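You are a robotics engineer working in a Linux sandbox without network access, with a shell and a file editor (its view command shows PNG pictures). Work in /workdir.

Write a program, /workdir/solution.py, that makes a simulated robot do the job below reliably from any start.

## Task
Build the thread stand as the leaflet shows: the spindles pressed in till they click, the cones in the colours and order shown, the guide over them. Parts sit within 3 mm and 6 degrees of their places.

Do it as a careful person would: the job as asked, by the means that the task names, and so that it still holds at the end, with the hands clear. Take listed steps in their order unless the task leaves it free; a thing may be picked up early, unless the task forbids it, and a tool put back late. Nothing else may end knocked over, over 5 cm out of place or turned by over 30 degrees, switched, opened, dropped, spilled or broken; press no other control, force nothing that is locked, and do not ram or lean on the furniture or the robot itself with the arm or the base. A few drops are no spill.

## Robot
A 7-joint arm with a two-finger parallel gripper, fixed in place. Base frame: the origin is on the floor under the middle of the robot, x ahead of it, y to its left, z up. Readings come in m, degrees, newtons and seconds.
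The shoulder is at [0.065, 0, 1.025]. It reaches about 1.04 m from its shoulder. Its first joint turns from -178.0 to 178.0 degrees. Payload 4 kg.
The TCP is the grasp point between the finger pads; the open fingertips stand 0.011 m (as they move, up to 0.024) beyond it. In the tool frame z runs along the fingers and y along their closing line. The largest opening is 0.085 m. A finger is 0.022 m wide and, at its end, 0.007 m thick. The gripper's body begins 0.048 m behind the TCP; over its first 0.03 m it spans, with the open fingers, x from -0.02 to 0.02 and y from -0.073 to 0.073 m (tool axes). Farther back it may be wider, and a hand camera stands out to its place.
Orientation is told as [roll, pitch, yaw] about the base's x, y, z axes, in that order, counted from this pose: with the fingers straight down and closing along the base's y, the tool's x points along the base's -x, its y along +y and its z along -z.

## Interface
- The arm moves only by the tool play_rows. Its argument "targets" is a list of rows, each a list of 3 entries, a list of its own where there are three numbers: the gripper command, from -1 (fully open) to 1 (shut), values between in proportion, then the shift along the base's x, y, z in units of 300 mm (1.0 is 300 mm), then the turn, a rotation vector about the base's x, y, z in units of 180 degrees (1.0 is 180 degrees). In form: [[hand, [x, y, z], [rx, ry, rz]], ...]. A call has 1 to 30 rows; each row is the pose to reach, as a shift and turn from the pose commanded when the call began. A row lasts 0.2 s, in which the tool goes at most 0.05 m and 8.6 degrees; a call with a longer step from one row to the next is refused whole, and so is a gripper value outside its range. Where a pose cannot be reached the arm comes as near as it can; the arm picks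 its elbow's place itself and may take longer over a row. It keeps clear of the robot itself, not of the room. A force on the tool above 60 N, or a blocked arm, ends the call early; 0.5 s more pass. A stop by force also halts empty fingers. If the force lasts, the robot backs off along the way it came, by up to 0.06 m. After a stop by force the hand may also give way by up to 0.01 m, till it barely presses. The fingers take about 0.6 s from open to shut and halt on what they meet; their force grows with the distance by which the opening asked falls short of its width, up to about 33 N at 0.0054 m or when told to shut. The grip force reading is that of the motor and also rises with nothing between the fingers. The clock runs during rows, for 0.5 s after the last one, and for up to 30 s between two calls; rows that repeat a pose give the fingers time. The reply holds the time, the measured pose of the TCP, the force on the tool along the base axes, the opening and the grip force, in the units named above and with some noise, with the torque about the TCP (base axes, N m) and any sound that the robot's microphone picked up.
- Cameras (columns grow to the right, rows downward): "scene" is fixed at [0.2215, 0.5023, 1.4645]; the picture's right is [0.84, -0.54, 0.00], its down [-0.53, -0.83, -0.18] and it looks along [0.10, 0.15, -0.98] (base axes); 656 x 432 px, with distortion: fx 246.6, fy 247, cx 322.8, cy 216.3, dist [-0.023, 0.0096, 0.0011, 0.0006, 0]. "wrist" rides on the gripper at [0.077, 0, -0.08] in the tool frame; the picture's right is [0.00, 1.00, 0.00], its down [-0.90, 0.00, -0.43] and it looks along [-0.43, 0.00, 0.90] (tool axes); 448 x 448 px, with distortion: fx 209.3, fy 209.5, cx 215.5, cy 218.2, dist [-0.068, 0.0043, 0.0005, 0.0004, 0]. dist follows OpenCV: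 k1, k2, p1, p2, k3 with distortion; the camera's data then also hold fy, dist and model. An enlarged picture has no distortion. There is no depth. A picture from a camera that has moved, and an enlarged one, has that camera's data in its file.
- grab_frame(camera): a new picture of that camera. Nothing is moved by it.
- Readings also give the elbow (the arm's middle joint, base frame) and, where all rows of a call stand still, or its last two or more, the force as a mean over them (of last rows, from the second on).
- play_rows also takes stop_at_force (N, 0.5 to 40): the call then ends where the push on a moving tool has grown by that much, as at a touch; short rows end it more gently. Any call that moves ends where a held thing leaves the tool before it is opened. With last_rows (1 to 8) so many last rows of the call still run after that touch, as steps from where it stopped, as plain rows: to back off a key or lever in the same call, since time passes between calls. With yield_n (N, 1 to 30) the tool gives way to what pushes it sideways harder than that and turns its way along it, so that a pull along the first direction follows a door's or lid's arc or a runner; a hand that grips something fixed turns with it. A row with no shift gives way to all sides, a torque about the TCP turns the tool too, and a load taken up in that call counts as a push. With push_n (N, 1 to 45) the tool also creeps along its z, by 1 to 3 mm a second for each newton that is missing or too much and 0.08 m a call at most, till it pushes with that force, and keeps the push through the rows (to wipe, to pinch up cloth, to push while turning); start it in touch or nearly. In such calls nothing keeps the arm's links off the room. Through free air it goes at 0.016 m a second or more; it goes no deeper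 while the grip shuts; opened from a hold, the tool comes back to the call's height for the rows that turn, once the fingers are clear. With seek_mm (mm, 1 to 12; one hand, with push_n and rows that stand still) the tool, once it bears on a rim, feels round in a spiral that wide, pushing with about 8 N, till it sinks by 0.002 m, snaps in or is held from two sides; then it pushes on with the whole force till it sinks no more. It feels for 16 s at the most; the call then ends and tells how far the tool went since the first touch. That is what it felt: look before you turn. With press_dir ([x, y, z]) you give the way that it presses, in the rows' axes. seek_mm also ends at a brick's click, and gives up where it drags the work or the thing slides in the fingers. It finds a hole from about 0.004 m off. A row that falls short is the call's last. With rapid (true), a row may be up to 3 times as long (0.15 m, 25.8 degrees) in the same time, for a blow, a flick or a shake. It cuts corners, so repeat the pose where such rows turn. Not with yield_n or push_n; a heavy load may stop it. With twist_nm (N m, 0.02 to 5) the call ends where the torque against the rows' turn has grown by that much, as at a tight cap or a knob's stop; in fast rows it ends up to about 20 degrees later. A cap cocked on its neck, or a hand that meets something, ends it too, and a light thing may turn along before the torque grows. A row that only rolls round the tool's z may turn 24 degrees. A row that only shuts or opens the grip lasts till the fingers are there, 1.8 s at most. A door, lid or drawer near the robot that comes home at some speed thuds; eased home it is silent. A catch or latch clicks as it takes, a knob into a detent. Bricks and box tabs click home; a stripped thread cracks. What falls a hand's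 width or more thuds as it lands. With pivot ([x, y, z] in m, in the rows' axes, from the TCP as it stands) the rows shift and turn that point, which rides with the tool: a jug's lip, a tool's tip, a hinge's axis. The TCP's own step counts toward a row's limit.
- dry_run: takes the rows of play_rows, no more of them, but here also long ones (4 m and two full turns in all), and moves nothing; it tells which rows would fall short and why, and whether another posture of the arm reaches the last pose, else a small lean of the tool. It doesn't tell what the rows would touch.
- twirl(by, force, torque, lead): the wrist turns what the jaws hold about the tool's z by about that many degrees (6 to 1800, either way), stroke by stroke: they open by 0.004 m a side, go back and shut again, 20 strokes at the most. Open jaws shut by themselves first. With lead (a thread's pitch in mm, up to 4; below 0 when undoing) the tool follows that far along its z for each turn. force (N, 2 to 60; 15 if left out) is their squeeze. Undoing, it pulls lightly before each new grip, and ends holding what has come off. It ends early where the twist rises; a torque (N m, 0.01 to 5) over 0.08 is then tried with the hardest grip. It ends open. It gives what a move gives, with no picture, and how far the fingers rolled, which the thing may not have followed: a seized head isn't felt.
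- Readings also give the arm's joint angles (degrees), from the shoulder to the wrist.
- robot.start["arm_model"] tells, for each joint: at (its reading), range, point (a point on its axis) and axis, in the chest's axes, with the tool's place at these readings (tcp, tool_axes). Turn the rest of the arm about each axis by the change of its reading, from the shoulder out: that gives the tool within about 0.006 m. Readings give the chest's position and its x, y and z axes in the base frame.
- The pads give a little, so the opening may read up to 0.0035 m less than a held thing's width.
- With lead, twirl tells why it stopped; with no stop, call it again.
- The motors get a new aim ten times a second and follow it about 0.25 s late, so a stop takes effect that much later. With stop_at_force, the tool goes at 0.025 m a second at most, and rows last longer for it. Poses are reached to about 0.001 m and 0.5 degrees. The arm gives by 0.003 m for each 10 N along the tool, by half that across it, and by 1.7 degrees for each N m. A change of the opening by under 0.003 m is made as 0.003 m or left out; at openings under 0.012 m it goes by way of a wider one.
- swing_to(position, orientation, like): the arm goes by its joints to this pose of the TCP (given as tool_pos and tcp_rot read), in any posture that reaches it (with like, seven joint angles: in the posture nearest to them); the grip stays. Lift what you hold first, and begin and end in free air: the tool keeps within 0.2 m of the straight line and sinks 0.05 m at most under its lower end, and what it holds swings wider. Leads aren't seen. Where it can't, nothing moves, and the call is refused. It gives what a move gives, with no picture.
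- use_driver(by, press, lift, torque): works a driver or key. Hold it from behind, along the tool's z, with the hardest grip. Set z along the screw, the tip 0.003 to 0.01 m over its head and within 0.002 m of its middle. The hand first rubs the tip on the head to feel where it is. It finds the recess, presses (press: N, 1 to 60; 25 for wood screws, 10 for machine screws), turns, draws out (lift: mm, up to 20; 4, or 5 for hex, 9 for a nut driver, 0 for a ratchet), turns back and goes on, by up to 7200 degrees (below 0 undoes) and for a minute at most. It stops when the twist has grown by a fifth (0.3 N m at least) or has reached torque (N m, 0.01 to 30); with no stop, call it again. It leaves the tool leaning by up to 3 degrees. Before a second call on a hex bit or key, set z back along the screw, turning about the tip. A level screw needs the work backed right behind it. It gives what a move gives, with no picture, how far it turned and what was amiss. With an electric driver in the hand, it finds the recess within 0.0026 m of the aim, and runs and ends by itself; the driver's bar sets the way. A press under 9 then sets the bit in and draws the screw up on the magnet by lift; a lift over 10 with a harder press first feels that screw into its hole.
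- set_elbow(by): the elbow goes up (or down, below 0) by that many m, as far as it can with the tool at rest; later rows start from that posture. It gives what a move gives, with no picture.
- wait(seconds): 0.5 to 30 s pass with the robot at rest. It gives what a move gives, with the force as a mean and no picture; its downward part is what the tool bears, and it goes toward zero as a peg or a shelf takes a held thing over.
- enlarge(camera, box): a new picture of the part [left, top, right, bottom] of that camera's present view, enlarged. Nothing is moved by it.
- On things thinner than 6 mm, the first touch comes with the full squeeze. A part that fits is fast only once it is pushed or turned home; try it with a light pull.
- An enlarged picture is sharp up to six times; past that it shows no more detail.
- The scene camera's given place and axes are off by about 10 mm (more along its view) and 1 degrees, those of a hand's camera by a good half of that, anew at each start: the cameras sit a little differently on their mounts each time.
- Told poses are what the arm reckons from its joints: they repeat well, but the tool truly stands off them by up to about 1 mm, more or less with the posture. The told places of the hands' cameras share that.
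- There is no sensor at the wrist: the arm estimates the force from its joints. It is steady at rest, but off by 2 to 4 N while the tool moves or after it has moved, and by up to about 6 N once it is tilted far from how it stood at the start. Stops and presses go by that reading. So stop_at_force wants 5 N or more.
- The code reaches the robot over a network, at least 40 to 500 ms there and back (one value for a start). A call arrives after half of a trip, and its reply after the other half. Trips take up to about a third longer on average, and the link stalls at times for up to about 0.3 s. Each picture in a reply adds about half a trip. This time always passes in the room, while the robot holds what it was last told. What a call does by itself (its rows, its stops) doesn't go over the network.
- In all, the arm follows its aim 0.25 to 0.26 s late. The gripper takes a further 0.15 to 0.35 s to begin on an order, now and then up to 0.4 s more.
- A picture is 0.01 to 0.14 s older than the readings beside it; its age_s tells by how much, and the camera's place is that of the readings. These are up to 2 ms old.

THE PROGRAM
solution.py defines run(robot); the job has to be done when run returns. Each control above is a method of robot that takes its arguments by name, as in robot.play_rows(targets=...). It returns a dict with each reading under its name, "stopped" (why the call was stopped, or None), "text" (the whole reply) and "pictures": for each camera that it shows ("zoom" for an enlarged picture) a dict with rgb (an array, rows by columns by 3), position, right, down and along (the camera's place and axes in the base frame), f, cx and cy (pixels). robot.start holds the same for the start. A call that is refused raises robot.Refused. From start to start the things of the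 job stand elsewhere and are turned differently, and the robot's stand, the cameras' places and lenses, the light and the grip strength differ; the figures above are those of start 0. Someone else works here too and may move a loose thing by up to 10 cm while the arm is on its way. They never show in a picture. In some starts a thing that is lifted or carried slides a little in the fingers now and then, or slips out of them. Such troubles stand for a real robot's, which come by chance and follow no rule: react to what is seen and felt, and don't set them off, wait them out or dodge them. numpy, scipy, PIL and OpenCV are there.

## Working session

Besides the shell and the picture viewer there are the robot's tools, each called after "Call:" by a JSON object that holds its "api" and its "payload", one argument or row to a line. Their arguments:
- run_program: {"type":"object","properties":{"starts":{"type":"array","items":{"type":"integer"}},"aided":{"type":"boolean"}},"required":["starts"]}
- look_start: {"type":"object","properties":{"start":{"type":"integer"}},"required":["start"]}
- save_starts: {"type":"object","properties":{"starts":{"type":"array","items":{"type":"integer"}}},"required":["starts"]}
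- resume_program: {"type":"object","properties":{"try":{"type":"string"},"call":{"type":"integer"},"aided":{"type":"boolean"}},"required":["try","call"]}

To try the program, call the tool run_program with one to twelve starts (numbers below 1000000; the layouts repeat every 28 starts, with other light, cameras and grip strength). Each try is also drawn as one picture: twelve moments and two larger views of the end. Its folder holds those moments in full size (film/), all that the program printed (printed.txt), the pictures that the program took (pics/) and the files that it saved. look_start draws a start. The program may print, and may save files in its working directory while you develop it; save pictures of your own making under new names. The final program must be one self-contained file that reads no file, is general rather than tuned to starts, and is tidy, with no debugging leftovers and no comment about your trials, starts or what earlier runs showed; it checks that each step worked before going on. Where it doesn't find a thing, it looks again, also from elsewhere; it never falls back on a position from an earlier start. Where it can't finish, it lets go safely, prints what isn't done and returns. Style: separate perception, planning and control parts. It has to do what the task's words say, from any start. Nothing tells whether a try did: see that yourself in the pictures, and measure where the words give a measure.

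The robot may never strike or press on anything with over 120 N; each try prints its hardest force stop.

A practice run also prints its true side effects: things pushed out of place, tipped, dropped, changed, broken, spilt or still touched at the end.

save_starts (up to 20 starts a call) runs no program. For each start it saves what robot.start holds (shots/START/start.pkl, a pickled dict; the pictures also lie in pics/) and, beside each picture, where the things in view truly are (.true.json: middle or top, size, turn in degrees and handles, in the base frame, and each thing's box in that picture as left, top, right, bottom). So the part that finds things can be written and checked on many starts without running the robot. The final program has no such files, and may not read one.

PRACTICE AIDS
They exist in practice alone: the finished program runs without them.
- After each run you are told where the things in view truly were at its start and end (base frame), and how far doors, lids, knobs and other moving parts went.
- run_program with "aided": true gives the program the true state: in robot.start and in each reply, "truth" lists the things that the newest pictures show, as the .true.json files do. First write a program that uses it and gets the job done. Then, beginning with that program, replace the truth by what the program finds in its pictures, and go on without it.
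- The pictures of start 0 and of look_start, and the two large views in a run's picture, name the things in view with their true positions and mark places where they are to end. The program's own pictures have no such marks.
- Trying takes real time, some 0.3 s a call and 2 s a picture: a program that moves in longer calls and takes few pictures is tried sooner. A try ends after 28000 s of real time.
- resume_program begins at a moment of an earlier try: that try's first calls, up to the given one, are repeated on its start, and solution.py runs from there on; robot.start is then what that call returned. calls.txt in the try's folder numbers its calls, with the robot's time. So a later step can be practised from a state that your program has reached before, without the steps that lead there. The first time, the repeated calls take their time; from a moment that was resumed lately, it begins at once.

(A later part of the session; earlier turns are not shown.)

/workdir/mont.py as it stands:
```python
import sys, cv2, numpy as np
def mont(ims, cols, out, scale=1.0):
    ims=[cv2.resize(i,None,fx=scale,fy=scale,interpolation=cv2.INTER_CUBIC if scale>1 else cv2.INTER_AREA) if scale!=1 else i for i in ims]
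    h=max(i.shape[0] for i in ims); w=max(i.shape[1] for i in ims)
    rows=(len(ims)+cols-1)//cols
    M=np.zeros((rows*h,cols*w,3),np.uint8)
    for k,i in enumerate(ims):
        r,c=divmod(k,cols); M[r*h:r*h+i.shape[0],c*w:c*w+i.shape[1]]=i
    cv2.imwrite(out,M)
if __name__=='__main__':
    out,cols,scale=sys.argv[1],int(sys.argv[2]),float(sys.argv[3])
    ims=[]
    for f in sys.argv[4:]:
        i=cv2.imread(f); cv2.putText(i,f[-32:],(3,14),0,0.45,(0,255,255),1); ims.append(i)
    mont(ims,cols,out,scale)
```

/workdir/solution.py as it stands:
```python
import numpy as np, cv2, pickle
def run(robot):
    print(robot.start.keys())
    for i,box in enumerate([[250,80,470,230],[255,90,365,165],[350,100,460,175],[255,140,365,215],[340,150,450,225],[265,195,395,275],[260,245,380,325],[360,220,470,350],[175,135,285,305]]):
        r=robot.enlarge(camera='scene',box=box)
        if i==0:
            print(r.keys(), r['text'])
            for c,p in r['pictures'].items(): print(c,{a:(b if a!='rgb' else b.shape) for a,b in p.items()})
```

View /workdir/tmp/m1.png

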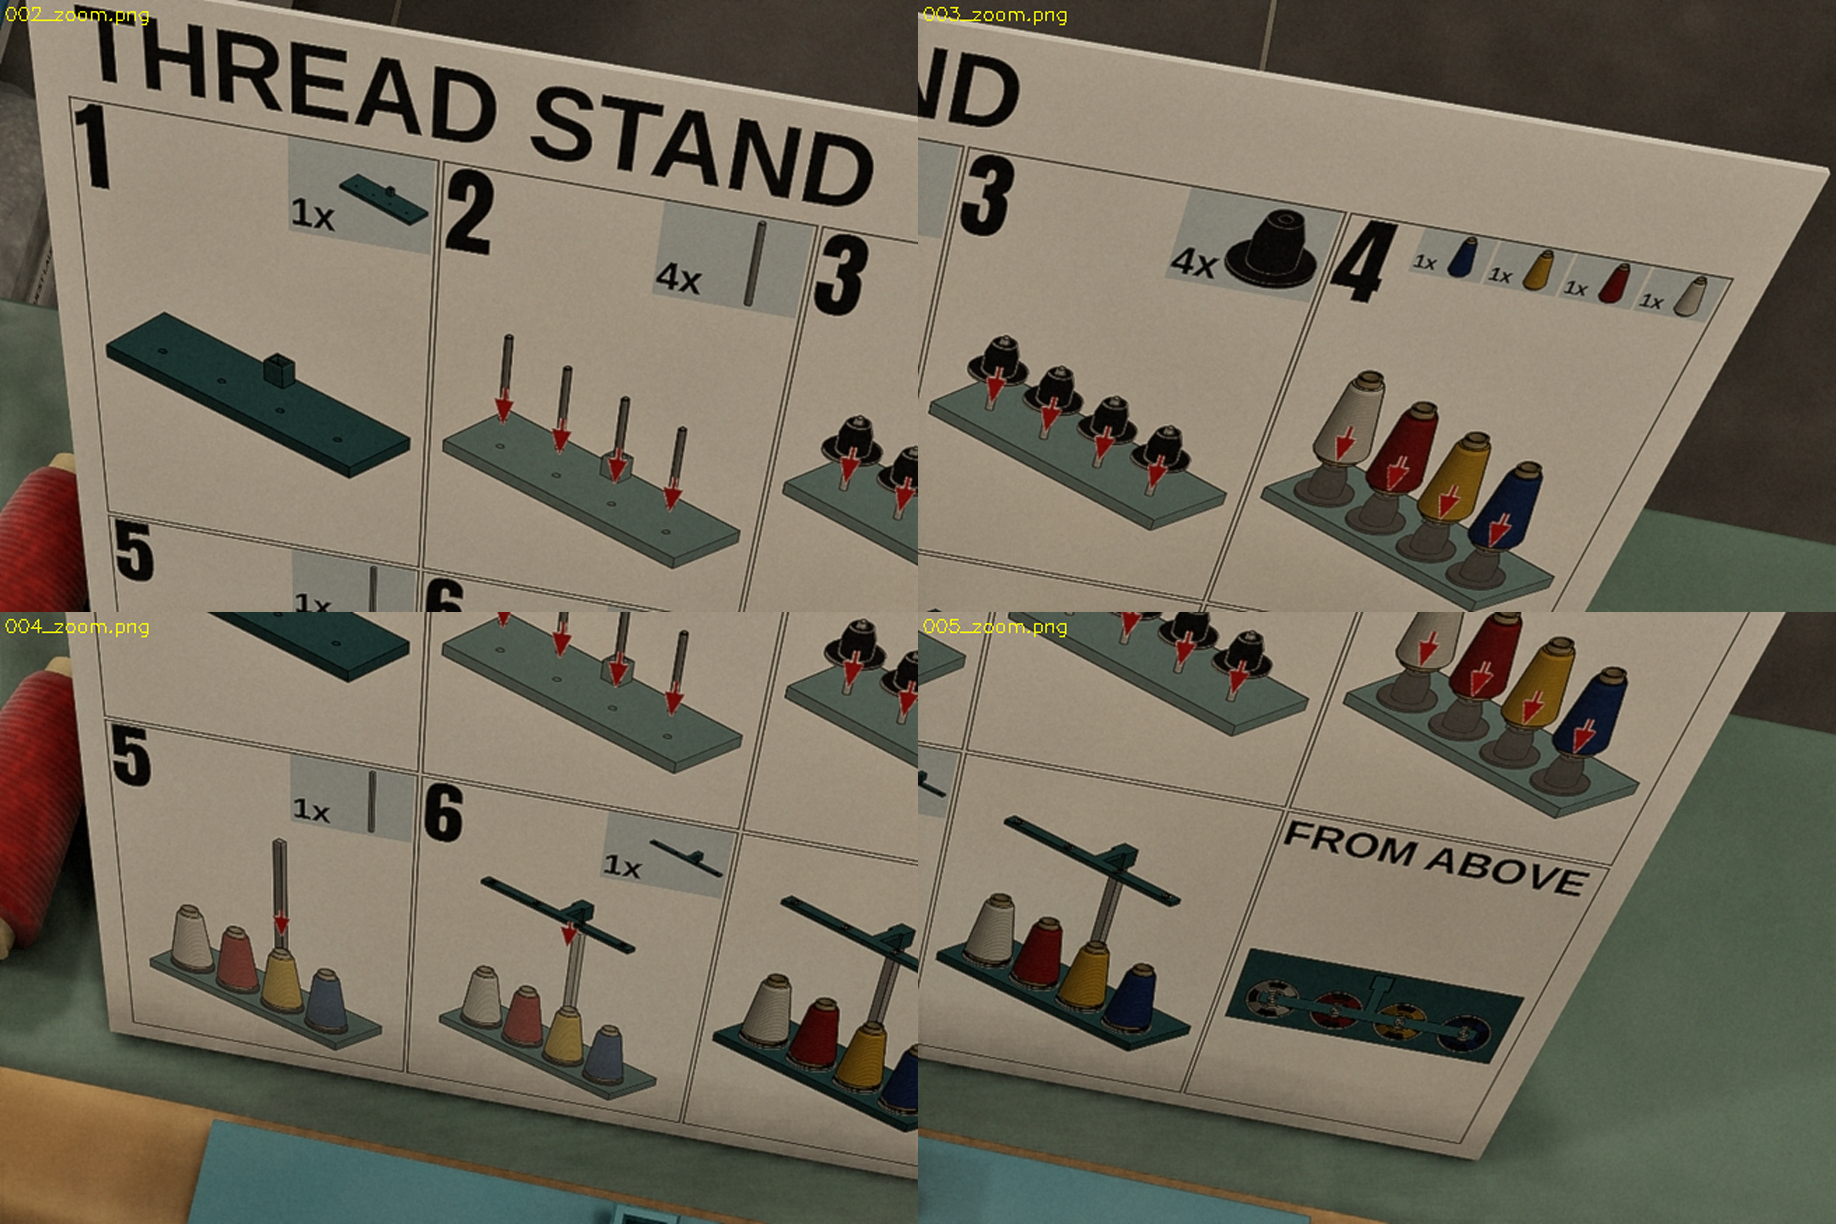

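View /workdir/tmp/m2.png

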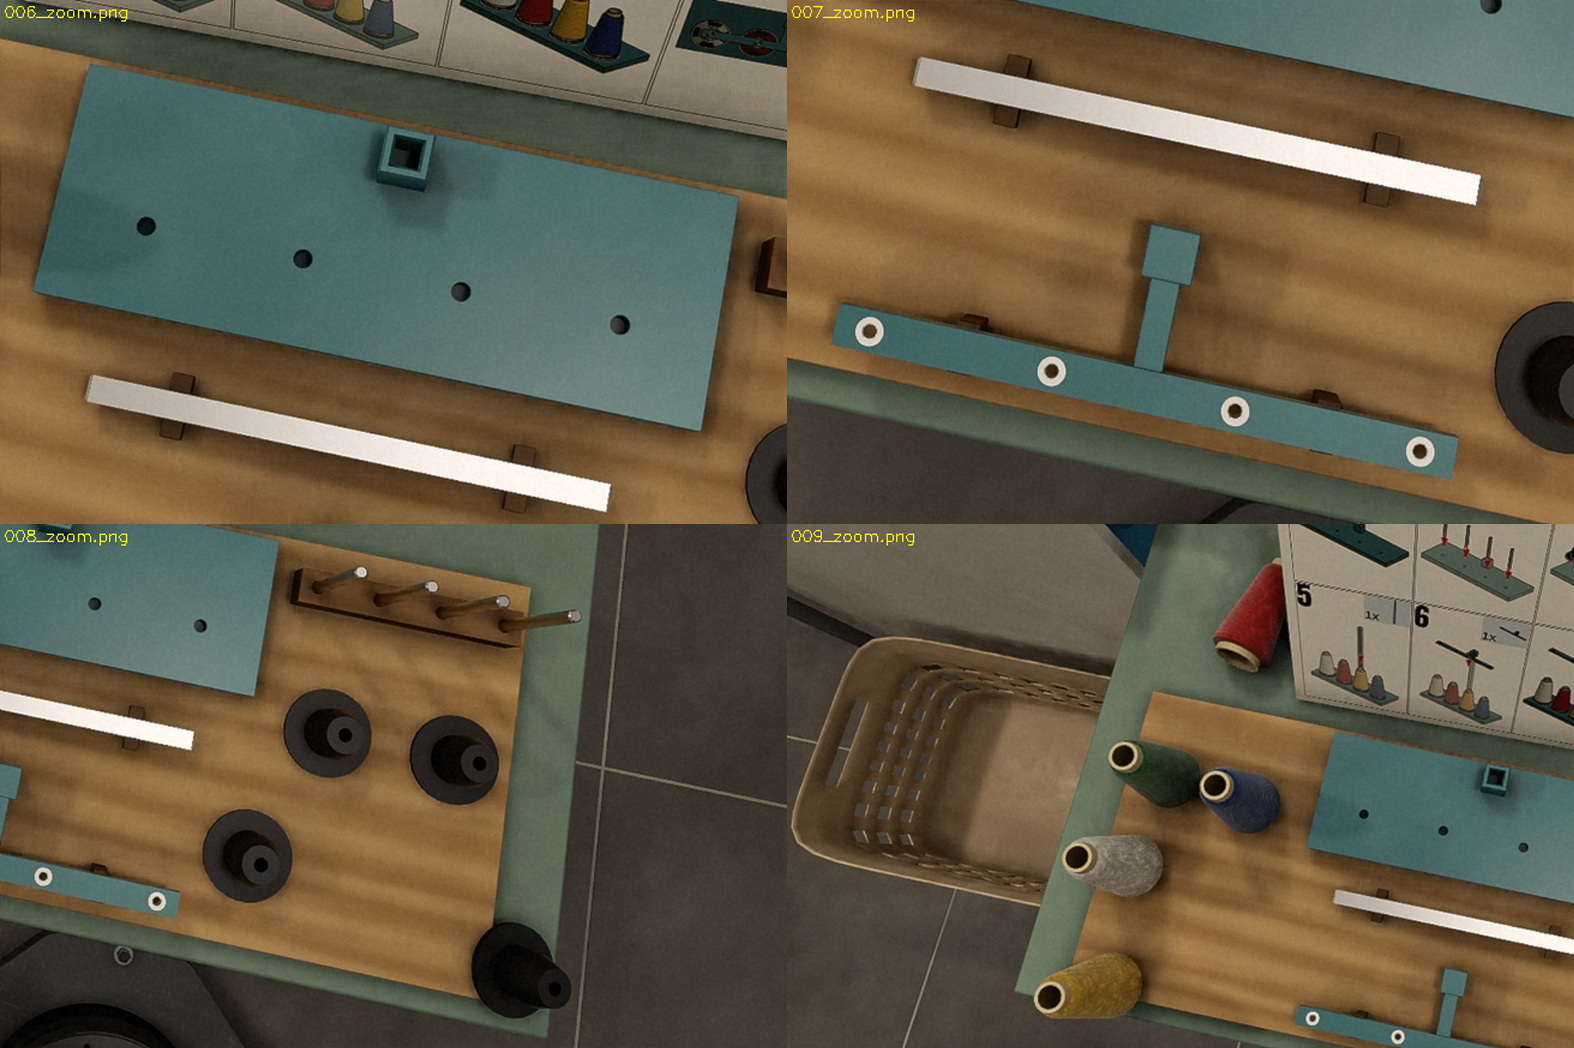

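```bash
cd /workdir; cat > explore_lib.py <<'E'
import numpy as np, cv2, pickle, time
from scipy.spatial.transform import Rotation as Rot
R0=np.diag([-1.,1,-1])
def rot_of(rpy): return Rot.from_euler('xyz',rpy,degrees=True).as_matrix()@R0
def rpy_of(R): return Rot.from_matrix(R@R0).as_euler('xyz',degrees=True)
def tool_R(heading,tilt,cam_top=True):
    h=np.radians(heading); t=np.radians(tilt)
    d=np.array([np.cos(h),np.sin(h),0]); z=d*np.sin(t)+np.array([0,0,-np.cos(t)])
    x=d*np.cos(t)+np.array([0,0,np.sin(t)])
    if not cam_top: x=-x
    return np.column_stack([x,np.cross(z,x),z])
class Arm:
    def __init__(s,robot):
        s.r=robot; s.hand=-1; s.note(robot.start); s.log=[]
    def note(s,o):
        s.o=o; s.p=np.array(o['tool_pos']); s.R=rot_of(o['tcp_rot']); return o
    def move(s,p,R=None,hand=None,step=0.04,astep=7,hold=0,**kw):
        if R is None: R=s.R
        if hand is not None: s.hand=hand
        d=np.array(p)-s.p; rv=Rot.from_matrix(R@s.R.T).as_rotvec()
        n=int(max(1,np.ceil(np.linalg.norm(d)/step),np.ceil(np.degrees(np.linalg.norm(rv))/astep)))
        if n+hold>30:
            s.move(s.p+d/2,Rot.from_rotvec(rv/2).as_matrix()@s.R,step=step,astep=astep); return s.move(p,R,step=step,astep=astep,hold=hold,**kw)
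        rows=[[s.hand,(d*min(k,n)/n/0.3).tolist(),(rv*min(k,n)/n/np.pi).tolist()] for k in range(1,n+hold+1)]
        t=time.time(); o=s.note(s.r.play_rows(targets=rows,**kw))
        print('move',np.round(p,4),'err',np.round((s.p-p)*1e3,1),np.round(np.degrees(Rot.from_matrix(s.R@R.T).as_rotvec()),2),o['stopped'],o['joint angles'],o['wrist_force'],o['width'],'t',o['time_s'],'real %.1f'%(time.time()-t),list(o.get('pictures',{})))
        return o
    def snap(s,tag,cam='wrist',box=None):
        t=time.time()
        o=s.r.grab_frame(camera=cam) if box is None else s.r.enlarge(camera=cam,box=box)
        pic=list(o['pictures'].values())[0]
        s.log.append(dict(tag=tag,pic=pic,p=s.p,R=s.R,truth=o.get('truth'),q=s.o['joint angles'],width=s.o['width']))
        print('snap',tag,pic['rgb'].shape,'real %.1f'%(time.time()-t))
        return pic
    def save(s): pickle.dump(s.log,open('log.pkl','wb'))
E
cat explore_lib.py > solution.py; cat >> solution.py <<'E'
def run(robot):
    a=Arm(robot)
    c=np.array([0.232,0.515,0]); ex=np.array([.70711,-.70711,0]); ey=np.array([.70711,.70711,0]); ez=np.array([0,0,1.])
    B=lambda x,y,z: c+ex*x+ey*y+ez*z
    o=a.move(B(0,-0.1,1.05),tool_R(45,0,False)); print(o['text']); print(o.keys())
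    a.snap('a'); a.snap('a2',box=[0,0,448,448])
    o=a.move(B(0,-0.1,1.0),tool_R(45,30,False)); a.snap('leaf'); 
    print(robot.dry_run(targets=[[-1,[0,0,0],[0,0,1.0]],[-1,[1,1,0],[0,0,1.0]]]))
    o=a.move(B(0,-0.1,1.0),tool_R(45,0,False))
    o=a.move(B(0,-0.1,1.0),tool_R(135,0,False))
    a.snap('b')
    o=a.move(B(0,-0.1,1.0),tool_R(45,0,True))
    o=a.move(B(0,-0.05,1.0),tool_R(45,25,True)); a.snap('top')
    o=a.move(B(0,0.0,0.87),tool_R(45,25,True)); a.snap('top2'); a.snap('sc','scene')
    a.save()
E
```

```text
(no output)
```

Call:
{"api": "run_program", "payload": {
  "starts": [0],
  "aided": true
}}

```text
start 0: the program ran to its end; ended at 15 s after 15 calls; force stops 0; side effects: none; picture: runs/005_start0/film.png
truly, at the start (base frame, m): cone holder middle [0.295, 0.337, 0.77], turned 129.0 degrees; white thread cone middle [-0.003, 0.714, 0.805], turned 73.0 degrees; cone holder middle [0.404, 0.177, 0.766], turned 115.0 degrees; red thread cone middle [0.219, 0.862, 0.761], turned -59.0 degrees; cone holder middle [0.389, 0.372, 0.77], turned -45.0 degrees; yellow thread cone middle [-0.07, 0.632, 0.805], turned 146.0 degrees; cone holder middle [0.451, 0.31, 0.77], turned -45.0 degrees; blue thread cone middle [0.115, 0.705, 0.805], turned -19.0 degrees; mast middle [0.222, 0.505, 0.764], turned -132.0 degrees; thread guide middle [0.169, 0.452, 0.77], turned -45.0 degrees; spindle middle [0.437, 0.458, 0.805], turned -45.0 degrees; spindle middle [0.467, 0.428, 0.805], turned -45.0 degrees; spindle middle [0.498, 0.398, 0.805], turned -45.0 degrees; spindle middle [0.528, 0.367, 0.805], turned -45.0 degrees; green thread cone middle [0.065, 0.766, 0.805], turned -45.0 degrees; thread stand job board middle [0.232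, 0.515, 0.758], turned -45.0 degrees
truly, at the end (base frame, m): cone holder middle [0.295, 0.337, 0.77], turned 129.0 degrees; white thread cone middle [-0.003, 0.714, 0.805], turned 73.0 degrees; cone holder middle [0.404, 0.177, 0.766], turned 115.0 degrees; red thread cone middle [0.219, 0.862, 0.761], turned -59.0 degrees; cone holder middle [0.389, 0.372, 0.77], turned -45.0 degrees; yellow thread cone middle [-0.07, 0.632, 0.805], turned 146.0 degrees; cone holder middle [0.451, 0.31, 0.77], turned -45.0 degrees; blue thread cone middle [0.115, 0.705, 0.805], turned -19.0 degrees; mast middle [0.222, 0.505, 0.764], turned -132.0 degrees; thread guide middle [0.169, 0.452, 0.77], turned -45.0 degrees; spindle middle [0.437, 0.458, 0.805], turned -45.0 degrees; spindle middle [0.467, 0.428, 0.805], turned -45.0 degrees; spindle middle [0.498, 0.398, 0.805], turned -45.0 degrees; spindle middle [0.528, 0.367, 0.805], turned -45.0 degrees; thread stand job board middle [0.232, 0.515, 0.758], turned -45.0 degrees; thread stand base middle [0.287, 0.57, 0.773], turned -45.0 degrees
one', 'centre': [-0.07, 0.632, 0.805], 'size': [0.056, 0.053, 0.11], 'yaw': 146.0, 'tilt': 0, 'foot_top_z': [0.75, 0.86]}, {'name': 'cone holder', 'centre': [0.451, 0.31, 0.77], 'size': [0.06, 0.06, 0.04], 'yaw': -45.0, 'tilt': 0, 'foot_top_z': [0.75, 0.79]}, {'name': 'blue thread cone', 'centre': [0.115, 0.705, 0.805], 'size': [0.056, 0.053, 0.11], 'yaw': -19.0, 'tilt': 0, 'foot_top_z': [0.75, 0.86]}, {'name': 'mast', 'centre': [0.222, 0.505, 0.764], 'size': [0.012, 0.012, 0.24], 'yaw': -132.0, 'tilt': 90, 'foot_top_z': [0.758, 0.77]}, {'name': 'thread guide', 'centre': [0.169, 0.452, 0.77], 'size': [0.25, 0.071, 0.028], 'yaw': -45.0, 'tilt': 0, 'foot_top_z': [0.756, 0.784]}, {'name':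 'spindle', 'centre': [0.437, 0.458, 0.805], 'size': [0.008, 0.008, 0.11], 'yaw': -45.0, 'tilt': 0, 'foot_top_z': [0.75, 0.86]}, {'name': 'spindle', 'centre': [0.467, 0.428, 0.805], 'size': [0.008, 0.008, 0.11], 'yaw': -45.0, 'tilt': 0, 'foot_top_z': [0.75, 0.86]}, {'name': 'spindle', 'centre': [0.498, 0.398, 0.805], 'size': [0.008, 0.008, 0.11], 'yaw': -45.0, 'tilt': 0, 'foot_top_z': [0.75, 0.86]}, {'name': 'spindle', 'centre': [0.528, 0.367, 0.805], 'size': [0.008, 0.008, 0.11], 'yaw': -45.0, 'tilt': 0, 'foot_top_z': [0.75, 0.86]}, {'name': 'thread stand job board', 'centre': [0.232, 0.515, 0.758], 'size': [0.68, 0.28, 0.036], 'yaw': -45.0, 'tilt': 0, 'foot_top_z': [0.74, 0.776]}, {'name': 'thread stand base', 'centre': [0.287, 0.57, 0.773], 'size': [0.31, 0.11, 0.046], 'yaw': -45.0, 'tilt': 0, 'foot_top_z': [0.75, 0.796]}], 'pictures': {}}
move [0.1613 0.4443 1.    ] err [0.  0.  0.2] [-0.14  0.   -0.1 ] None [65.3, 23.5, -17.3, 86.6, 7.3, 71.1, 141.3] [0.9, -0.8, 1.2] 0.0852 t 7.0 real 4.7 []
move [0.1613 0.4443 1.    ] err [0.4 0.  0. ] [ 0.14 -0.   -2.6 ] None [42.1, 72.1, -117.6, 86.0, 72.1, 117.3, 175.5] [-0.5, -0.5, 1.8] 0.0852 t 10.6 real 7.0 []
snap b (448, 448, 3) real 2.9
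move [0.1613 0.4443 1.    ] err [-0.3 -0.7 -0.9] [  0.23   0.11 -92.6 ] None [42.1, 72.1, -117.4, 86.3, 72.0, 117.2, 175.2] [-0.7, -0.4, 1.6] 0.0852 t 11.8 real 3.1 []
move [0.1966 0.4796 1.    ] err [-35.7 -36.1  -1. ] [  1.17  28.06 -90.34] None [42.0, 72.1, -117.6, 86.8, 72.2, 117.0, 175.5] [-0.3, -0.2, 1.1] 0.0852 t 12.8 real 3.2 []
snap top (448, 448, 3) real 1.5
move [0.232 0.515 0.87 ] err [-71.5 -72.4 127.9] [  1.15  28.06 -90.24] None [42.0, 72.2, -117.5, 87.1, 72.1, 116.9, 175.3] [-0.3, 0.6, 0.5] 0.0852 t 14.0 real 3.4 []
snap top2 (448, 448, 3) real 1.5
snap sc (432, 656, 3) real 2.3
```

```bash
cd /workdir; cut -c1-700 runs/005_start0/printed.txt | head -40; cat runs/005_start0/calls.txt | cut -c1-200; ls runs/005_start0 runs/005_start0/pics;
```

```text
move [0.1613 0.4443 1.05  ] err [-0.2 -0.4  0.3] [0.21 0.35 0.3 ] None [65.1, 21.5, -17.4, 80.1, 6.0, 79.2, 142.9] [-0.2, 1.2, 0.4] 0.0852 t 2.0 real 6.1 []
time_s: 2.0
tool_pos: [0.1611, 0.4439, 1.0503]
tcp_rot: [0.4, 0.1, 45.3]
wrist_force: [-0.2, 1.2, 0.4]
wrist_torque: [-0.32, -0.06, -0.08]
width: 0.0852
grip_force: 0.1
joint angles: [65.1, 21.5, -17.4, 80.1, 6.0, 79.2, 142.9]
elbow: [0.1292, 0.136, 1.417]
joints allow a turn about the tool's z of: [240.0, -40.0]
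chest position: [0.0, 0.0001, 1.0247]
chest axes: [[1.0, 0.0, 0.0], [0.0, 1.0, 0.0], [0.0, 0.0, 1.0]]
dict_keys(['stopped', 'text', 'time_s', 'tool_pos', 'tcp_rot', 'wrist_force', 'wrist_torque', 'width', 'grip_force', 'joint angles', 'elbow', "joints allow a turn about the tool's z of", 'chest position', 'chest axes', 'truth', 'pictures'])
snap a (448, 448, 3) real 1.5
snap a2 (448, 448, 3) real 1.7
move [0.1613 0.4443 1.    ] err [ 0.   0.2 -0.2] [ 0.14 -0.14 -0.4 ] None [84.0, 10.2, -8.6, 113.0, 36.7, 41.4, 107.8] [1.6, -1.0, 0.4] 0.0852 t 4.5 real 4.2 []
snap leaf (448, 448, 3) real 2.2
{'stopped': None, 'text': 'would fall short: row 1, 2 (row 1: joint 6, 7 at its end (1 is at the shoulder); short by 0.001 m and 89.0 degrees; no clear posture reaches the last pose from here)', 'would fall short': 'row 1, 2 (row 1: joint 6, 7 at its end (1 is at the shoulder); short by 0.001 m and 89.0 degrees; no clear posture reaches the last pose from here)', 'truth': [{'name': 'cone holder', 'centre': [0.295, 0.337, 0.77], 'size': [0.06, 0.06, 0.04], 'yaw': 129.0, 'tilt': 0, 'foot_top_z': [0.75, 0.79]}, {'name': 'white thread cone', 'centre': [-0.003, 0.714, 0.805], 'size': [0.056, 0.053, 0.11], 'yaw': 73.0, 'tilt': 0, 'foot_top_z': [0.75, 0.86]}, {'name': 'cone holder', 'centre': [0.40
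move [0.1613 0.4443 1.    ] err [0.  0.  0.2] [-0.14  0.   -0.1 ] None [65.3, 23.5, -17.3, 86.6, 7.3, 71.1, 141.3] [0.9, -0.8, 1.2] 0.0852 t 7.0 real 4.7 []
move [0.1613 0.4443 1.    ] err [0.4 0.  0. ] [ 0.14 -0.   -2.6 ] None [42.1, 72.1, -117.6, 86.0, 72.1, 117.3, 175.5] [-0.5, -0.5, 1.8] 0.0852 t 10.6 real 7.0 []
snap b (448, 448, 3) real 2.9
move [0.1613 0.4443 1.    ] err [-0.3 -0.7 -0.9] [  0.23   0.11 -92.6 ] None [42.1, 72.1, -117.4, 86.3, 72.0, 117.2, 175.2] [-0.7, -0.4, 1.6] 0.0852 t 11.8 real 3.1 []
move [0.1966 0.4796 1.    ] err [-35.7 -36.1  -1. ] [  1.17  28.06 -90.34] None [42.0, 72.1, -117.6, 86.8, 72.2, 117.0, 175.5] [-0.3, -0.2, 1.1] 0.0852 t 12.8 real 3.2 []
snap top (448, 448, 3) real 1.5
move [0.232 0.515 0.87 ] err [-71.5 -72.4 127.9] [  1.15  28.06 -90.24] None [42.0, 72.2, -117.5, 87.1, 72.1, 116.9, 175.3] [-0.3, 0.6, 0.5] 0.0852 t 14.0 real 3.4 []
snap top2 (448, 448, 3) real 1.5
snap sc (432, 656, 3) real 2.3
1 2.0 s play_rows
2 2.3 s grab_frame
3 2.6 s enlarge
4 4.5 s play_rows
5 4.8 s grab_frame
6 5.1 s dry_run
7 7.0 s play_rows
8 10.6 s play_rows
9 10.8 s grab_frame
10 11.8 s play_rows
11 12.8 s play_rows
12 13.0 s grab_frame
13 14.0 s play_rows
14 14.2 s grab_frame
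15 14.6 s grab_frame
runs/005_start0:
calls.txt
film
film.png
log.pkl
pics
printed.txt
solution.py

runs/005_start0/pics:
000_scene.json
000_scene.png
000_wrist.json
000_wrist.png
002_wrist.json
002_wrist.png
003_zoom.json
003_zoom.png
005_wrist.json
005_wrist.png
011_wrist.json
011_wrist.png
014_wrist.json
014_wrist.png
016_wrist.json
016_wrist.png
017_scene.json
017_scene.png
```

View /workdir/runs/005_start0/film.png

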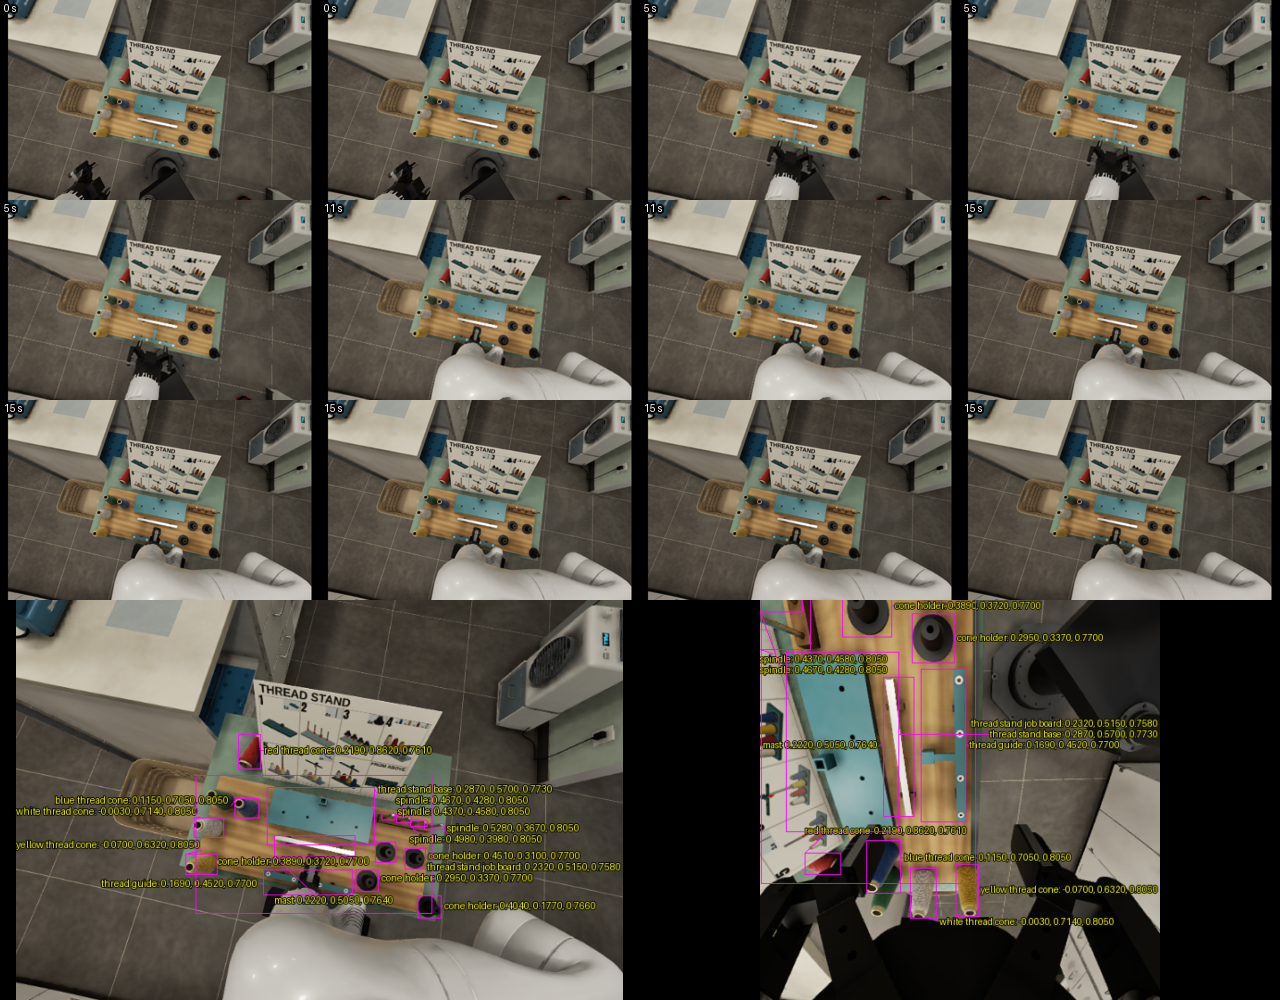

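```bash
cd /workdir/runs/005_start0/pics; python3 /workdir/mont.py /workdir/tmp/m1.png 3 1.4 002_wrist.png 003_zoom.png 005_wrist.png; cat 003_zoom.json
```

```text
{"position": [0.1083, 0.3897, 1.1307], "right": [-0.7083, 0.7059, 0.0046], "down": [0.6383, 0.6377, 0.431], "along": [0.3013, 0.3083, -0.9023], "f": 170.1, "cx": 214.2, "cy": 217.7, "age_s": 0.047}
```

View /workdir/tmp/m1.png

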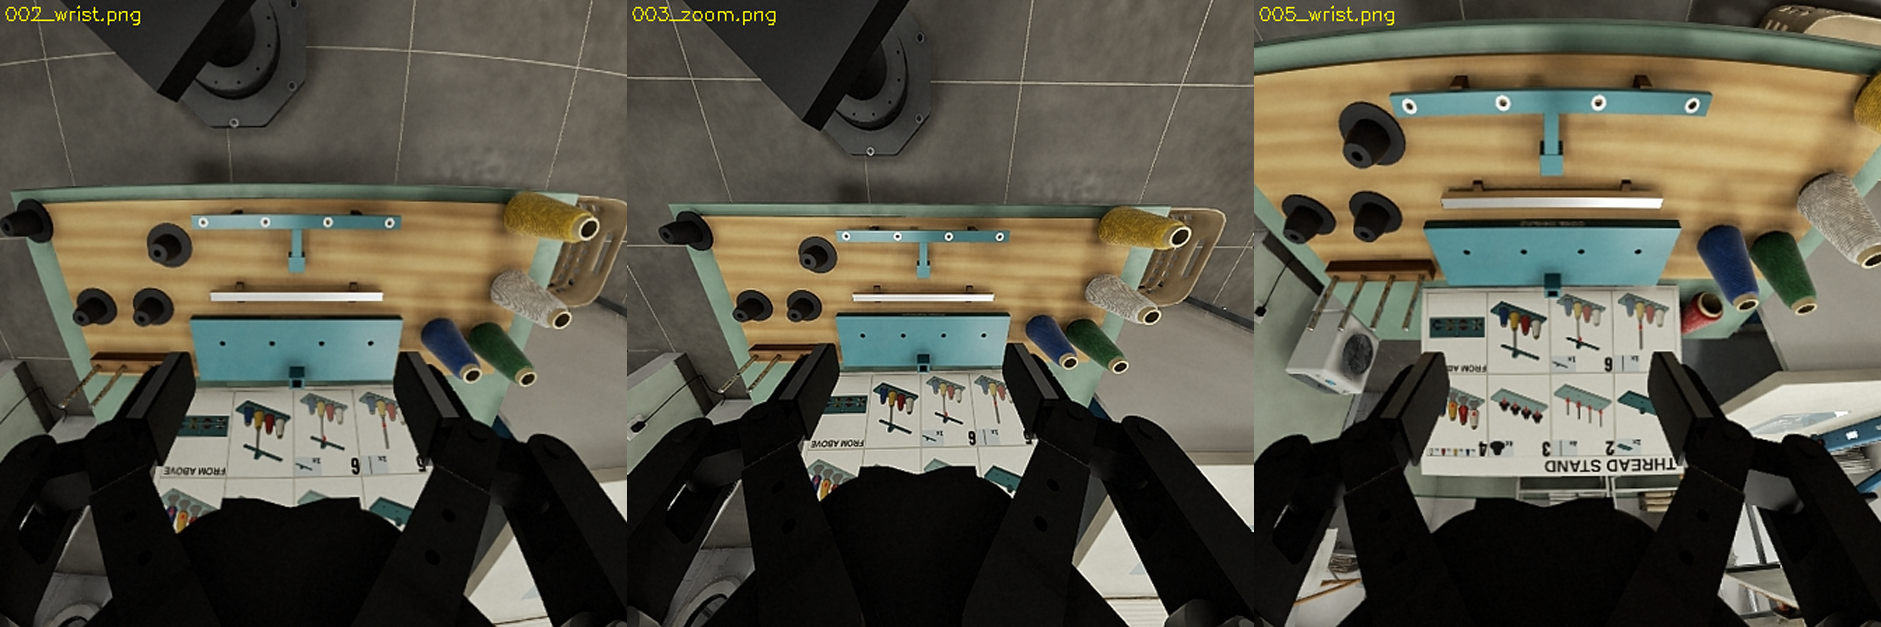

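```bash
cd /workdir; cat >> explore_lib.py <<'E'
def rodr(a,t):
    K=np.array([[0,-a[2],a[1]],[a[2],0,-a[0]],[-a[1],a[0],0]]); return np.eye(3)+np.sin(t)*K+(1-np.cos(t))*K@K
class Kin:
    def __init__(s,st):
        m=st['arm_model']; C=np.array(st['chest axes']).T; c=np.array(st['chest position'])
        s.q0=np.radians(m['at']); s.lim=np.radians(m['range']); s.pt=np.array(m['point'])@C.T+c; s.ax=np.array(m['axis'])@C.T
        s.ax/=np.linalg.norm(s.ax,axis=1)[:,None]
        s.tcp=C@m['tcp']+c; s.R=C@np.array(m['tool_axes']).T
    def fk(s,q):
        R=np.eye(3); t=np.zeros(3); P=[];A=[]
        for i in range(7):
            P.append(R@s.pt[i]+t); A.append(R@s.ax[i])
            r=rodr(s.ax[i],q[i]-s.q0[i]); t=t+R@(s.pt[i]-r@s.pt[i]); R=R@r
        return R@s.tcp+t,R@s.R,np.array(P),np.array(A)
    def ik(s,p,R,q=None,it=100):
        if q is None: q=np.array([np.arctan2(p[1],p[0]-.06),.5,0,1.3,0,1.,0])
        q=np.array(q,float)
        for k in range(it):
            pp,RR,P,A=s.fk(q); e=np.r_[p-pp,0.3*Rot.from_matrix(R@RR.T).as_rotvec()]
            J=np.r_[np.cross(A,pp-P).T,0.3*A.T]
            Ji=J.T@np.linalg.inv(J@J.T+1e-4*np.eye(6))
            n=np.zeros(7); n[2]=-0.3*q[2]
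            dq=Ji@e+(np.eye(7)-Ji@J)@n*(k<it-10)
            q=np.clip(q+dq*min(1,0.4/np.abs(dq).max()),s.lim[:,0],s.lim[:,1])
            if np.abs(dq).max()<1e-4: break
        return q,np.linalg.norm(e)
E
cat > tmp/k.py <<'E'
import sys; sys.path.insert(0,'/workdir')
from explore_lib import *
np.set_printoptions(suppress=True,linewidth=150)
st=pickle.load(open('shots/0/start.pkl','rb')); K=Kin(st)
print(K.fk(np.radians([42.0, 72.1, -117.6, 86.8, 72.2, 117.0, 175.5]))[0], K.fk(np.radians([84.0, 10.2, -8.6, 113.0, 36.7, 41.4, 107.8]))[0])
print(K.fk(np.zeros(7))[0], K.fk(np.zeros(7))[2])
ex=np.array([.70711,-.70711,0]); ey=np.array([.70711,.70711,0]); ez=np.array([0,0,1.])
for c in ([0.338,0.55],[0.196,0.479],[0.302,0.444]):
    c=np.r_[c,0]; B=lambda x,y,z: c+ex*x+ey*y+ez*z
    print('board',c)
    for nm,p in [('spin4',B(.314,.105,.88)),('hole1 hi',B(-.112,.058,.98)),('hole4 hi',B(.112,.058,.98)),('hole1 lo',B(-.112,.058,.8)),('sock hi',B(0,.118,1.04)),('guide',B(0,-.09,.77)),('holder near',B(.18,-.12,.78)),('red',B(-.28,.23,.765))]:
        out=[]
        for t in (0,15,30,45):
            q,e=K.ik(p,tool_R(45,t,True)); out.append(f"{t}:"+(str(np.round(np.degrees(q)).astype(int).tolist()).replace(' ','') if e<1e-3 else 'no %.3f'%e))
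        print('%12s'%nm,' '.join(out))
E
python3 tmp/k.py
```

```text
[0.16082374 0.44360122 0.99918349] [0.16106796 0.44516524 1.00009117]
[0.05991767 0.00148191 2.0692548 ] [[ 0.06        0.000124    0.8963    ]
 [ 0.06002545 -0.00529074  1.0247    ]
 [ 0.05996492 -0.01166914  1.23505687]
 [ 0.06003412 -0.0053085   1.44541975]
 [ 0.05996329  0.00108507  1.6538097 ]
 [ 0.05992696  0.00132888  1.7597545 ]
 [ 0.05989987  0.00149007  1.92725466]]
board [0.338 0.55  0.   ]
       spin4 0:[35,67,0,23,0,90,10] 15:[34,51,0,59,-4,55,13] 30:[32,44,0,81,-14,26,24] 45:[20,44,-17,97,15,-3,3]
    hole1 hi 0:no 0.165 15:[73,51,0,41,7,75,-29] 30:[77,41,0,67,21,48,-42] 45:[80,37,0,84,53,31,-75]
    hole4 hi 0:[52,53,0,36,0,92,-7] 15:[53,39,0,65,2,62,-9] 30:[54,30,0,86,8,34,-15] 45:[59,27,5,103,43,8,-51]
    hole1 lo 0:[70,72,0,26,0,82,-25] 15:[73,59,0,58,9,50,-33] 30:[77,54,0,77,35,27,-60] 45:[101,58,36,92,11,1,-56]
     sock hi 0:no 0.259 15:[62,56,0,20,4,90,-16] 30:[64,40,0,57,12,55,-24] 45:[67,33,0,79,32,29,-45]
       guide 0:[66,48,0,88,0,44,-21] 15:[70,43,0,104,18,20,-41] 30:[84,43,14,118,-40,-8,9] 45:[80,49,0,128,-37,-42,3]
 holder near 0:[46,41,0,102,0,37,-1] 15:[47,37,0,118,2,10,-3] 30:[47,38,0,133,-3,-20,1] 45:[48,48,0,144,-2,-57,-1]
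         red 0:no 0.685 15:no 0.622 30:no 0.587 45:no 0.265
board [0.196 0.479 0.   ]
       spin4 0:[37,40,0,80,0,60,8] 15:[36,32,0,98,-4,35,12] 30:[33,28,-2,114,-27,9,36] 45:[32,30,0,128,23,-24,-12]
    hole1 hi 0:[81,44,0,52,0,84,-36] 15:[86,35,0,71,11,62,-45] 30:[91,30,0,87,30,46,-64] 45:[97,29,0,100,63,39,-99]
    hole4 hi 0:[60,30,0,78,0,72,-15] 15:[62,21,0,95,6,50,-21] 30:[66,15,0,111,22,28,-38] 45:[115,18,56,127,44,0,-65]
    hole1 lo 0:[81,54,0,68,0,58,-36] 15:[86,47,0,84,16,38,-52] 30:[91,46,0,97,56,26,-95] 45:[127,58,47,108,-2,0,-59]
     sock hi 0:[69,44,0,43,0,94,-24] 15:[72,32,0,67,7,69,-29] 30:[76,24,0,85,21,47,-42] 45:[81,20,0,101,53,31,-76]
       guide 0:[80,39,0,111,0,30,-35] 15:[90,36,3,123,41,12,-82] 30:[97,39,0,133,-63,-26,13] 45:[107,49,0,139,-56,-49,-10]
 holder near 0:[56,31,0,130,0,19,-11] 15:[62,29,3,144,-15,-8,0] 30:no 0.154 45:no 0.258
         red 0:no 0.501 15:no 0.443 30:[91,84,0,13,24,63,-53] 45:[94,76,0,42,52,43,-83]
board [0.302 0.444 0.   ]
       spin4 0:[29,49,0,61,0,70,16] 15:[26,40,0,82,-7,44,23] 30:[23,35,0,99,-32,20,49] 45:[20,36,0,113,59,-20,-39]
    hole1 hi 0:[70,43,0,54,0,82,-25] 15:[74,33,0,75,8,59,-32] 30:[78,27,0,92,26,38,-51] 45:[83,25,0,107,69,28,-96]
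    hole4 hi 0:[48,35,0,70,0,75,-3] 15:[49,25,0,89,1,51,-4] 30:[49,18,0,106,5,26,-8] 45:[59,15,11,122,-14,-2,9]
    hole1 lo 0:[70,53,0,70,0,57,-25] 15:[74,46,0,88,13,33,-39] 30:[79,44,2,103,62,17,-90] 45:[83,46,0,114,-57,-31,24]
     sock hi 0:[58,47,0,36,0,97,-13] 15:[60,33,0,64,4,69,-16] 30:[63,24,0,84,13,43,-25] 45:[65,20,0,102,43,21,-55]
       guide 0:[65,39,0,111,0,30,-20] 15:[74,36,7,126,21,5,-45] 30:[75,39,0,138,-33,-28,3] 45:no 0.027
 holder near 0:[39,34,0,121,0,25,6] 15:[34,31,-4,136,2,-2,5] 30:no 0.062 45:no 0.189
         red 0:no 0.470 15:no 0.238 30:[82,74,0,35,24,48,-49] 45:[85,70,0,55,60,32,-87]
```

```bash
cd /workdir; cat >> explore_lib.py <<'E'
def swing(a,K,p,R):
    q,e=K.ik(np.array(p),R); t=time.time()
    try:
        o=a.note(a.r.swing_to(position=list(map(float,p)),orientation=rpy_of(R).tolist(),like=np.degrees(q).tolist()))
        print('swing',np.round(np.degrees(q)),round(e,4),o['joint angles'],np.round((a.p-p)*1e3,1),o['stopped'],'t',o['time_s'],'real %.1f'%(time.time()-t))
    except a.r.Refused as x: print('refused',x)
def proj(pic,P):
    d=np.array(P)-pic['position']; x=d@pic['right']/(d@pic['along']); y=d@pic['down']/(d@pic['along'])
    k=pic.get('dist',[0]*5); r=x*x+y*y; s=1+k[0]*r+k[1]*r*r
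    return np.array([pic['cx']+pic['f']*x*s,pic['cy']+pic.get('fy',pic['f'])*y*s])
def zoom_at(a,tag,pic,P,half,cam='wrist'):
    u=proj(pic,P); H,W=pic['rgb'].shape[:2]
    u=np.clip(u,half,[W-half,H-half])
    return a.snap(tag,cam,[int(u[0]-half),int(u[1]-half),int(u[0]+half),int(u[1]+half)])
E
cat explore_lib.py > solution.py; cat >> solution.py <<'E'
def run(robot):
    a=Arm(robot); K=Kin(robot.start)
    c=np.array([0.232,0.515,0]); ex=np.array([.70711,-.70711,0]); ey=np.array([.70711,.70711,0]); ez=np.array([0,0,1.])
    B=lambda x,y,z: c+ex*x+ey*y+ez*z
    sc=robot.start['pictures']['scene']
    swing(a,K,B(0,-0.05,1.02),tool_R(45,20)); p=a.snap('top')
    a.move(B(0,0.0,0.9),tool_R(45,20)); p=a.snap('base')
    zoom_at(a,'sock',p,B(0,.118,.79),38); zoom_at(a,'hole',p,B(.0375,.058,.766),38)
    zoom_at(a,'grip',sc,B(0,0,.95),50,'scene')
    a.move(B(0,-0.08,0.97),tool_R(45,55)); p=a.snap('leaf')
    a.move(B(0,-0.05,0.95),tool_R(45,0))
    a.move(B(0,-0.12,0.85),tool_R(45,20)); p=a.snap('guide')
    zoom_at(a,'cap',p,B(0,-.065,.77),60)
    a.move(B(0,-0.05,0.95),tool_R(45,0))
    a.move(B(0.05,-0.05,0.86),tool_R(-35,60)); p=a.snap('holder')
    zoom_at(a,'h1',p,B(.212,.01,.77),50); zoom_at(a,'rack',p,B(.23,.105,.80),75)
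    zoom_at(a,'grip',sc,B(0,-0.05,.92),55,'scene')
    a.move(B(0.05,-0.05,0.86),hand=1,hold=4); a.snap('shut'); zoom_at(a,'grip',sc,B(0,-0.05,.92),55,'scene')
    a.move(B(0,-0.05,0.95),tool_R(45,0),hand=-1)
    a.move(B(-0.1,-0.03,0.84),tool_R(125,70)); p=a.snap('cones')
    zoom_at(a,'c1',p,B(-.217,.052,.805),90); zoom_at(a,'c2',p,B(-.255,.236,.761),45)
    a.move(B(-0.1,-0.03,0.95))
    a.save()
E
```

```text
(no output)
```

Call:
{"api": "run_program", "payload": {
  "starts": [0],
  "aided": true
}}

```text
start 0: the program ran to its end; ended at 38 s after 28 calls; force stops 0; side effects: none; picture: runs/006_start0/film.png
truly, at the start (base frame, m): cone holder middle [0.295, 0.337, 0.77], turned 129.0 degrees; white thread cone middle [-0.003, 0.714, 0.805], turned 73.0 degrees; cone holder middle [0.404, 0.177, 0.766], turned 115.0 degrees; red thread cone middle [0.219, 0.862, 0.761], turned -59.0 degrees; cone holder middle [0.389, 0.372, 0.77], turned -45.0 degrees; yellow thread cone middle [-0.07, 0.632, 0.805], turned 146.0 degrees; cone holder middle [0.451, 0.31, 0.77], turned -45.0 degrees; blue thread cone middle [0.115, 0.705, 0.805], turned -19.0 degrees; mast middle [0.222, 0.505, 0.764], turned -132.0 degrees; thread guide middle [0.169, 0.452, 0.77], turned -45.0 degrees; spindle middle [0.437, 0.458, 0.805], turned -45.0 degrees; spindle middle [0.467, 0.428, 0.805], turned -45.0 degrees; spindle middle [0.498, 0.398, 0.805], turned -45.0 degrees; spindle middle [0.528, 0.367, 0.805], turned -45.0 degrees; green thread cone middle [0.065, 0.766, 0.805], turned -45.0 degrees; thread stand job board middle [0.232, 0.515, 0.758], turned -45.0 degrees
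truly, at the end (base frame, m): white thread cone middle [-0.003, 0.714, 0.805], turned 73.0 degrees; red thread cone middle [0.219, 0.862, 0.761], turned -59.0 degrees; cone holder middle [0.389, 0.372, 0.77], turned -45.0 degrees; yellow thread cone middle [-0.07, 0.632, 0.805], turned 146.0 degrees; cone holder middle [0.451, 0.31, 0.77], turned -45.0 degrees; blue thread cone middle [0.115, 0.705, 0.805], turned -19.0 degrees; mast middle [0.222, 0.505, 0.764], turned -132.0 degrees; thread guide middle [0.169, 0.452, 0.77], turned -45.0 degrees; spindle middle [0.437, 0.458, 0.805], turned -45.0 degrees; spindle middle [0.467, 0.428, 0.805], turned -45.0 degrees; spindle middle [0.498, 0.398, 0.805], turned -45.0 degrees; spindle middle [0.528, 0.367, 0.805], turned -45.0 degrees; thread stand job board middle [0.232, 0.515, 0.758], turned -45.0 degrees; thread stand base middle [0.287, 0.57, 0.773], turned -45.0 degrees; green thread cone middle [0.065, 0.766, 0.805], turned -45.0 degrees; thread stand leaflet middle [0.42, 0.698, 0.873], turned -44.0 degrees
swing [ 81.  16.   0.  96.  15.  53. -44.] 0.0 [80.9, 16.4, -0.1, 95.5, 14.5, 52.7, -43.4] [0.1 0.1 0.2] None t 6.7 real 17.0
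snap top (448, 448, 3) real 2.2
move [0.232 0.515 0.9  ] err [ 0.4  0.  -0.4] [ 0.07 -0.07 -0.1 ] None [78.5, 29.6, 1.7, 99.9, 17.3, 34.5, -45.2] [-0.5, -1.2, 1.7] 0.0852 t 8.6 real 4.3 []
snap base (448, 448, 3) real 1.6
snap sock (448, 448, 3) real 1.8
snap hole (448, 448, 3) real 1.8
snap grip (437, 656, 3) real 2.1
move [0.1754 0.4584 0.97  ] err [-0.   0.2  0.8] [ 0.12 -0.44  0.07] None [65.2, 27.7, -49.6, 131.3, 99.6, 67.0, -140.7] [2.0, -2.1, 1.1] 0.0852 t 13.9 real 11.4 []
snap leaf (448, 448, 3) real 2.4
move [0.1966 0.4796 0.95  ] err [-0.9 -0.5 -0.4] [-0.35  0.35  0.1 ] None [39.7, 47.8, -68.1, 82.1, 43.8, 79.8, -63.7] [0.0, -1.4, 1.2] 0.0852 t 16.8 real 6.1 []
move [0.1471 0.4301 0.85  ] err [0.3 0.4 0. ] [ 0.08 -0.21  0.17] None [54.1, 35.3, -47.9, 119.7, 69.4, 43.6, -104.6] [1.2, 0.2, -0.6] 0.0852 t 18.4 real 4.9 []
snap guide (448, 448, 3) real 1.6
snap cap (448, 448, 3) real 1.7
move [0.1966 0.4796 0.95  ] err [-0.2 -0.7  0.4] [ 0.14  0.28 -0.3 ] None [40.2, 45.9, -65.1, 82.7, 41.5, 77.7, -62.4] [-1.0, -0.5, 0.5] 0.0852 t 20.7 real 6.2 []
move [0.232  0.4443 0.86  ] err [ 0.4  0.4 -0.9] [-0.32 -0.02 -0.23] None [86.1, 63.2, -17.0, 70.3, 52.5, 101.6, -151.8] [0.8, -1.4, 0.6] 0.0852 t 24.2 real 8.4 []
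snap holder (448, 448, 3) real 1.8
snap h1 (448, 448, 3) real 1.7
snap rack (448, 448, 3) real 1.9
snap grip (437, 656, 3) real 1.8
move [0.232  0.4443 0.86  ] err [-0.2  0.3 -0.4] [ 0.22 -0.03  0.35] None [87.0, 62.6, -15.2, 70.8, 51.5, 100.4, -151.3] [0.2, -1.0, 0.9] 0.0 t 27.3 real 5.3 []
snap shut (448, 448, 3) real 1.4
snap grip (437, 656, 3) real 1.7
move [0.1966 0.4796 0.95  ] err [ 0.1 -0.2  1.7] [ 0.07 -0.35 -0.1 ] None [42.9, 42.4, -58.0, 82.6, 36.6, 75.0, -58.6] [0.2, -0.2, 0.0] 0.0852 t 31.4 real 8.1 []
move [0.1401 0.5645 0.84  ] err [ 0.1  0.4 -1.3] [-0.35 -0.37 -0.28] None [39.9, 59.0, -18.6, 112.4, 79.9, -52.0, -7.0] [0.7, -2.9, 1.6] 0.0852 t 35.5 real 8.6 []
snap cones (448, 448, 3) real 1.7
snap c1 (448, 448, 3) real 1.6
snap c2 (448, 448, 3) real 1.8
move [0.1401 0.5645 0.95  ] err [ 0.1 -0.9  1. ] [-0.08 -0.06  0.  ] None [38.7, 42.9, -20.4, 113.7, 86.7, -50.9, -25.2] [1.2, -2.2, -0.1] 0.0852 t 37.8 real 4.5 []
```

```bash
cd /workdir; cat > showlog.py <<'E'
import sys,pickle,cv2,numpy as np
from mont import mont
L=pickle.load(open(sys.argv[1]+'/log.pkl','rb')); cols=int(sys.argv[2]); sc=float(sys.argv[3]); idx=[int(x) for x in sys.argv[4:]] or range(len(L))
ims=[]
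for i in idx:
    im=L[i]['pic']['rgb'][...,::-1].copy(); im=(255*(im/255.)**0.75).astype(np.uint8); cv2.putText(im,f"{i} {L[i]['tag']}",(3,14),0,0.5,(0,255,255),1); ims.append(im)
mont(ims,cols,'tmp/m1.png',sc)
E
python3 showlog.py runs/006_start0 4 1.1 0 1 2 3 5 6 7 8 9 10 14 15; cp tmp/m1.png tmp/m2.png; python3 showlog.py runs/006_start0 3 1 4 11 13 12 16; python3 -c "
import pickle
L=pickle.load(open('runs/006_start0/log.pkl','rb'))
print([t for t in L[5]['truth'] if 'leaf' in t['name']],[t for t in L[-1]['truth'] if 'leaf' in t['name']])"
```

```text
[] []
```

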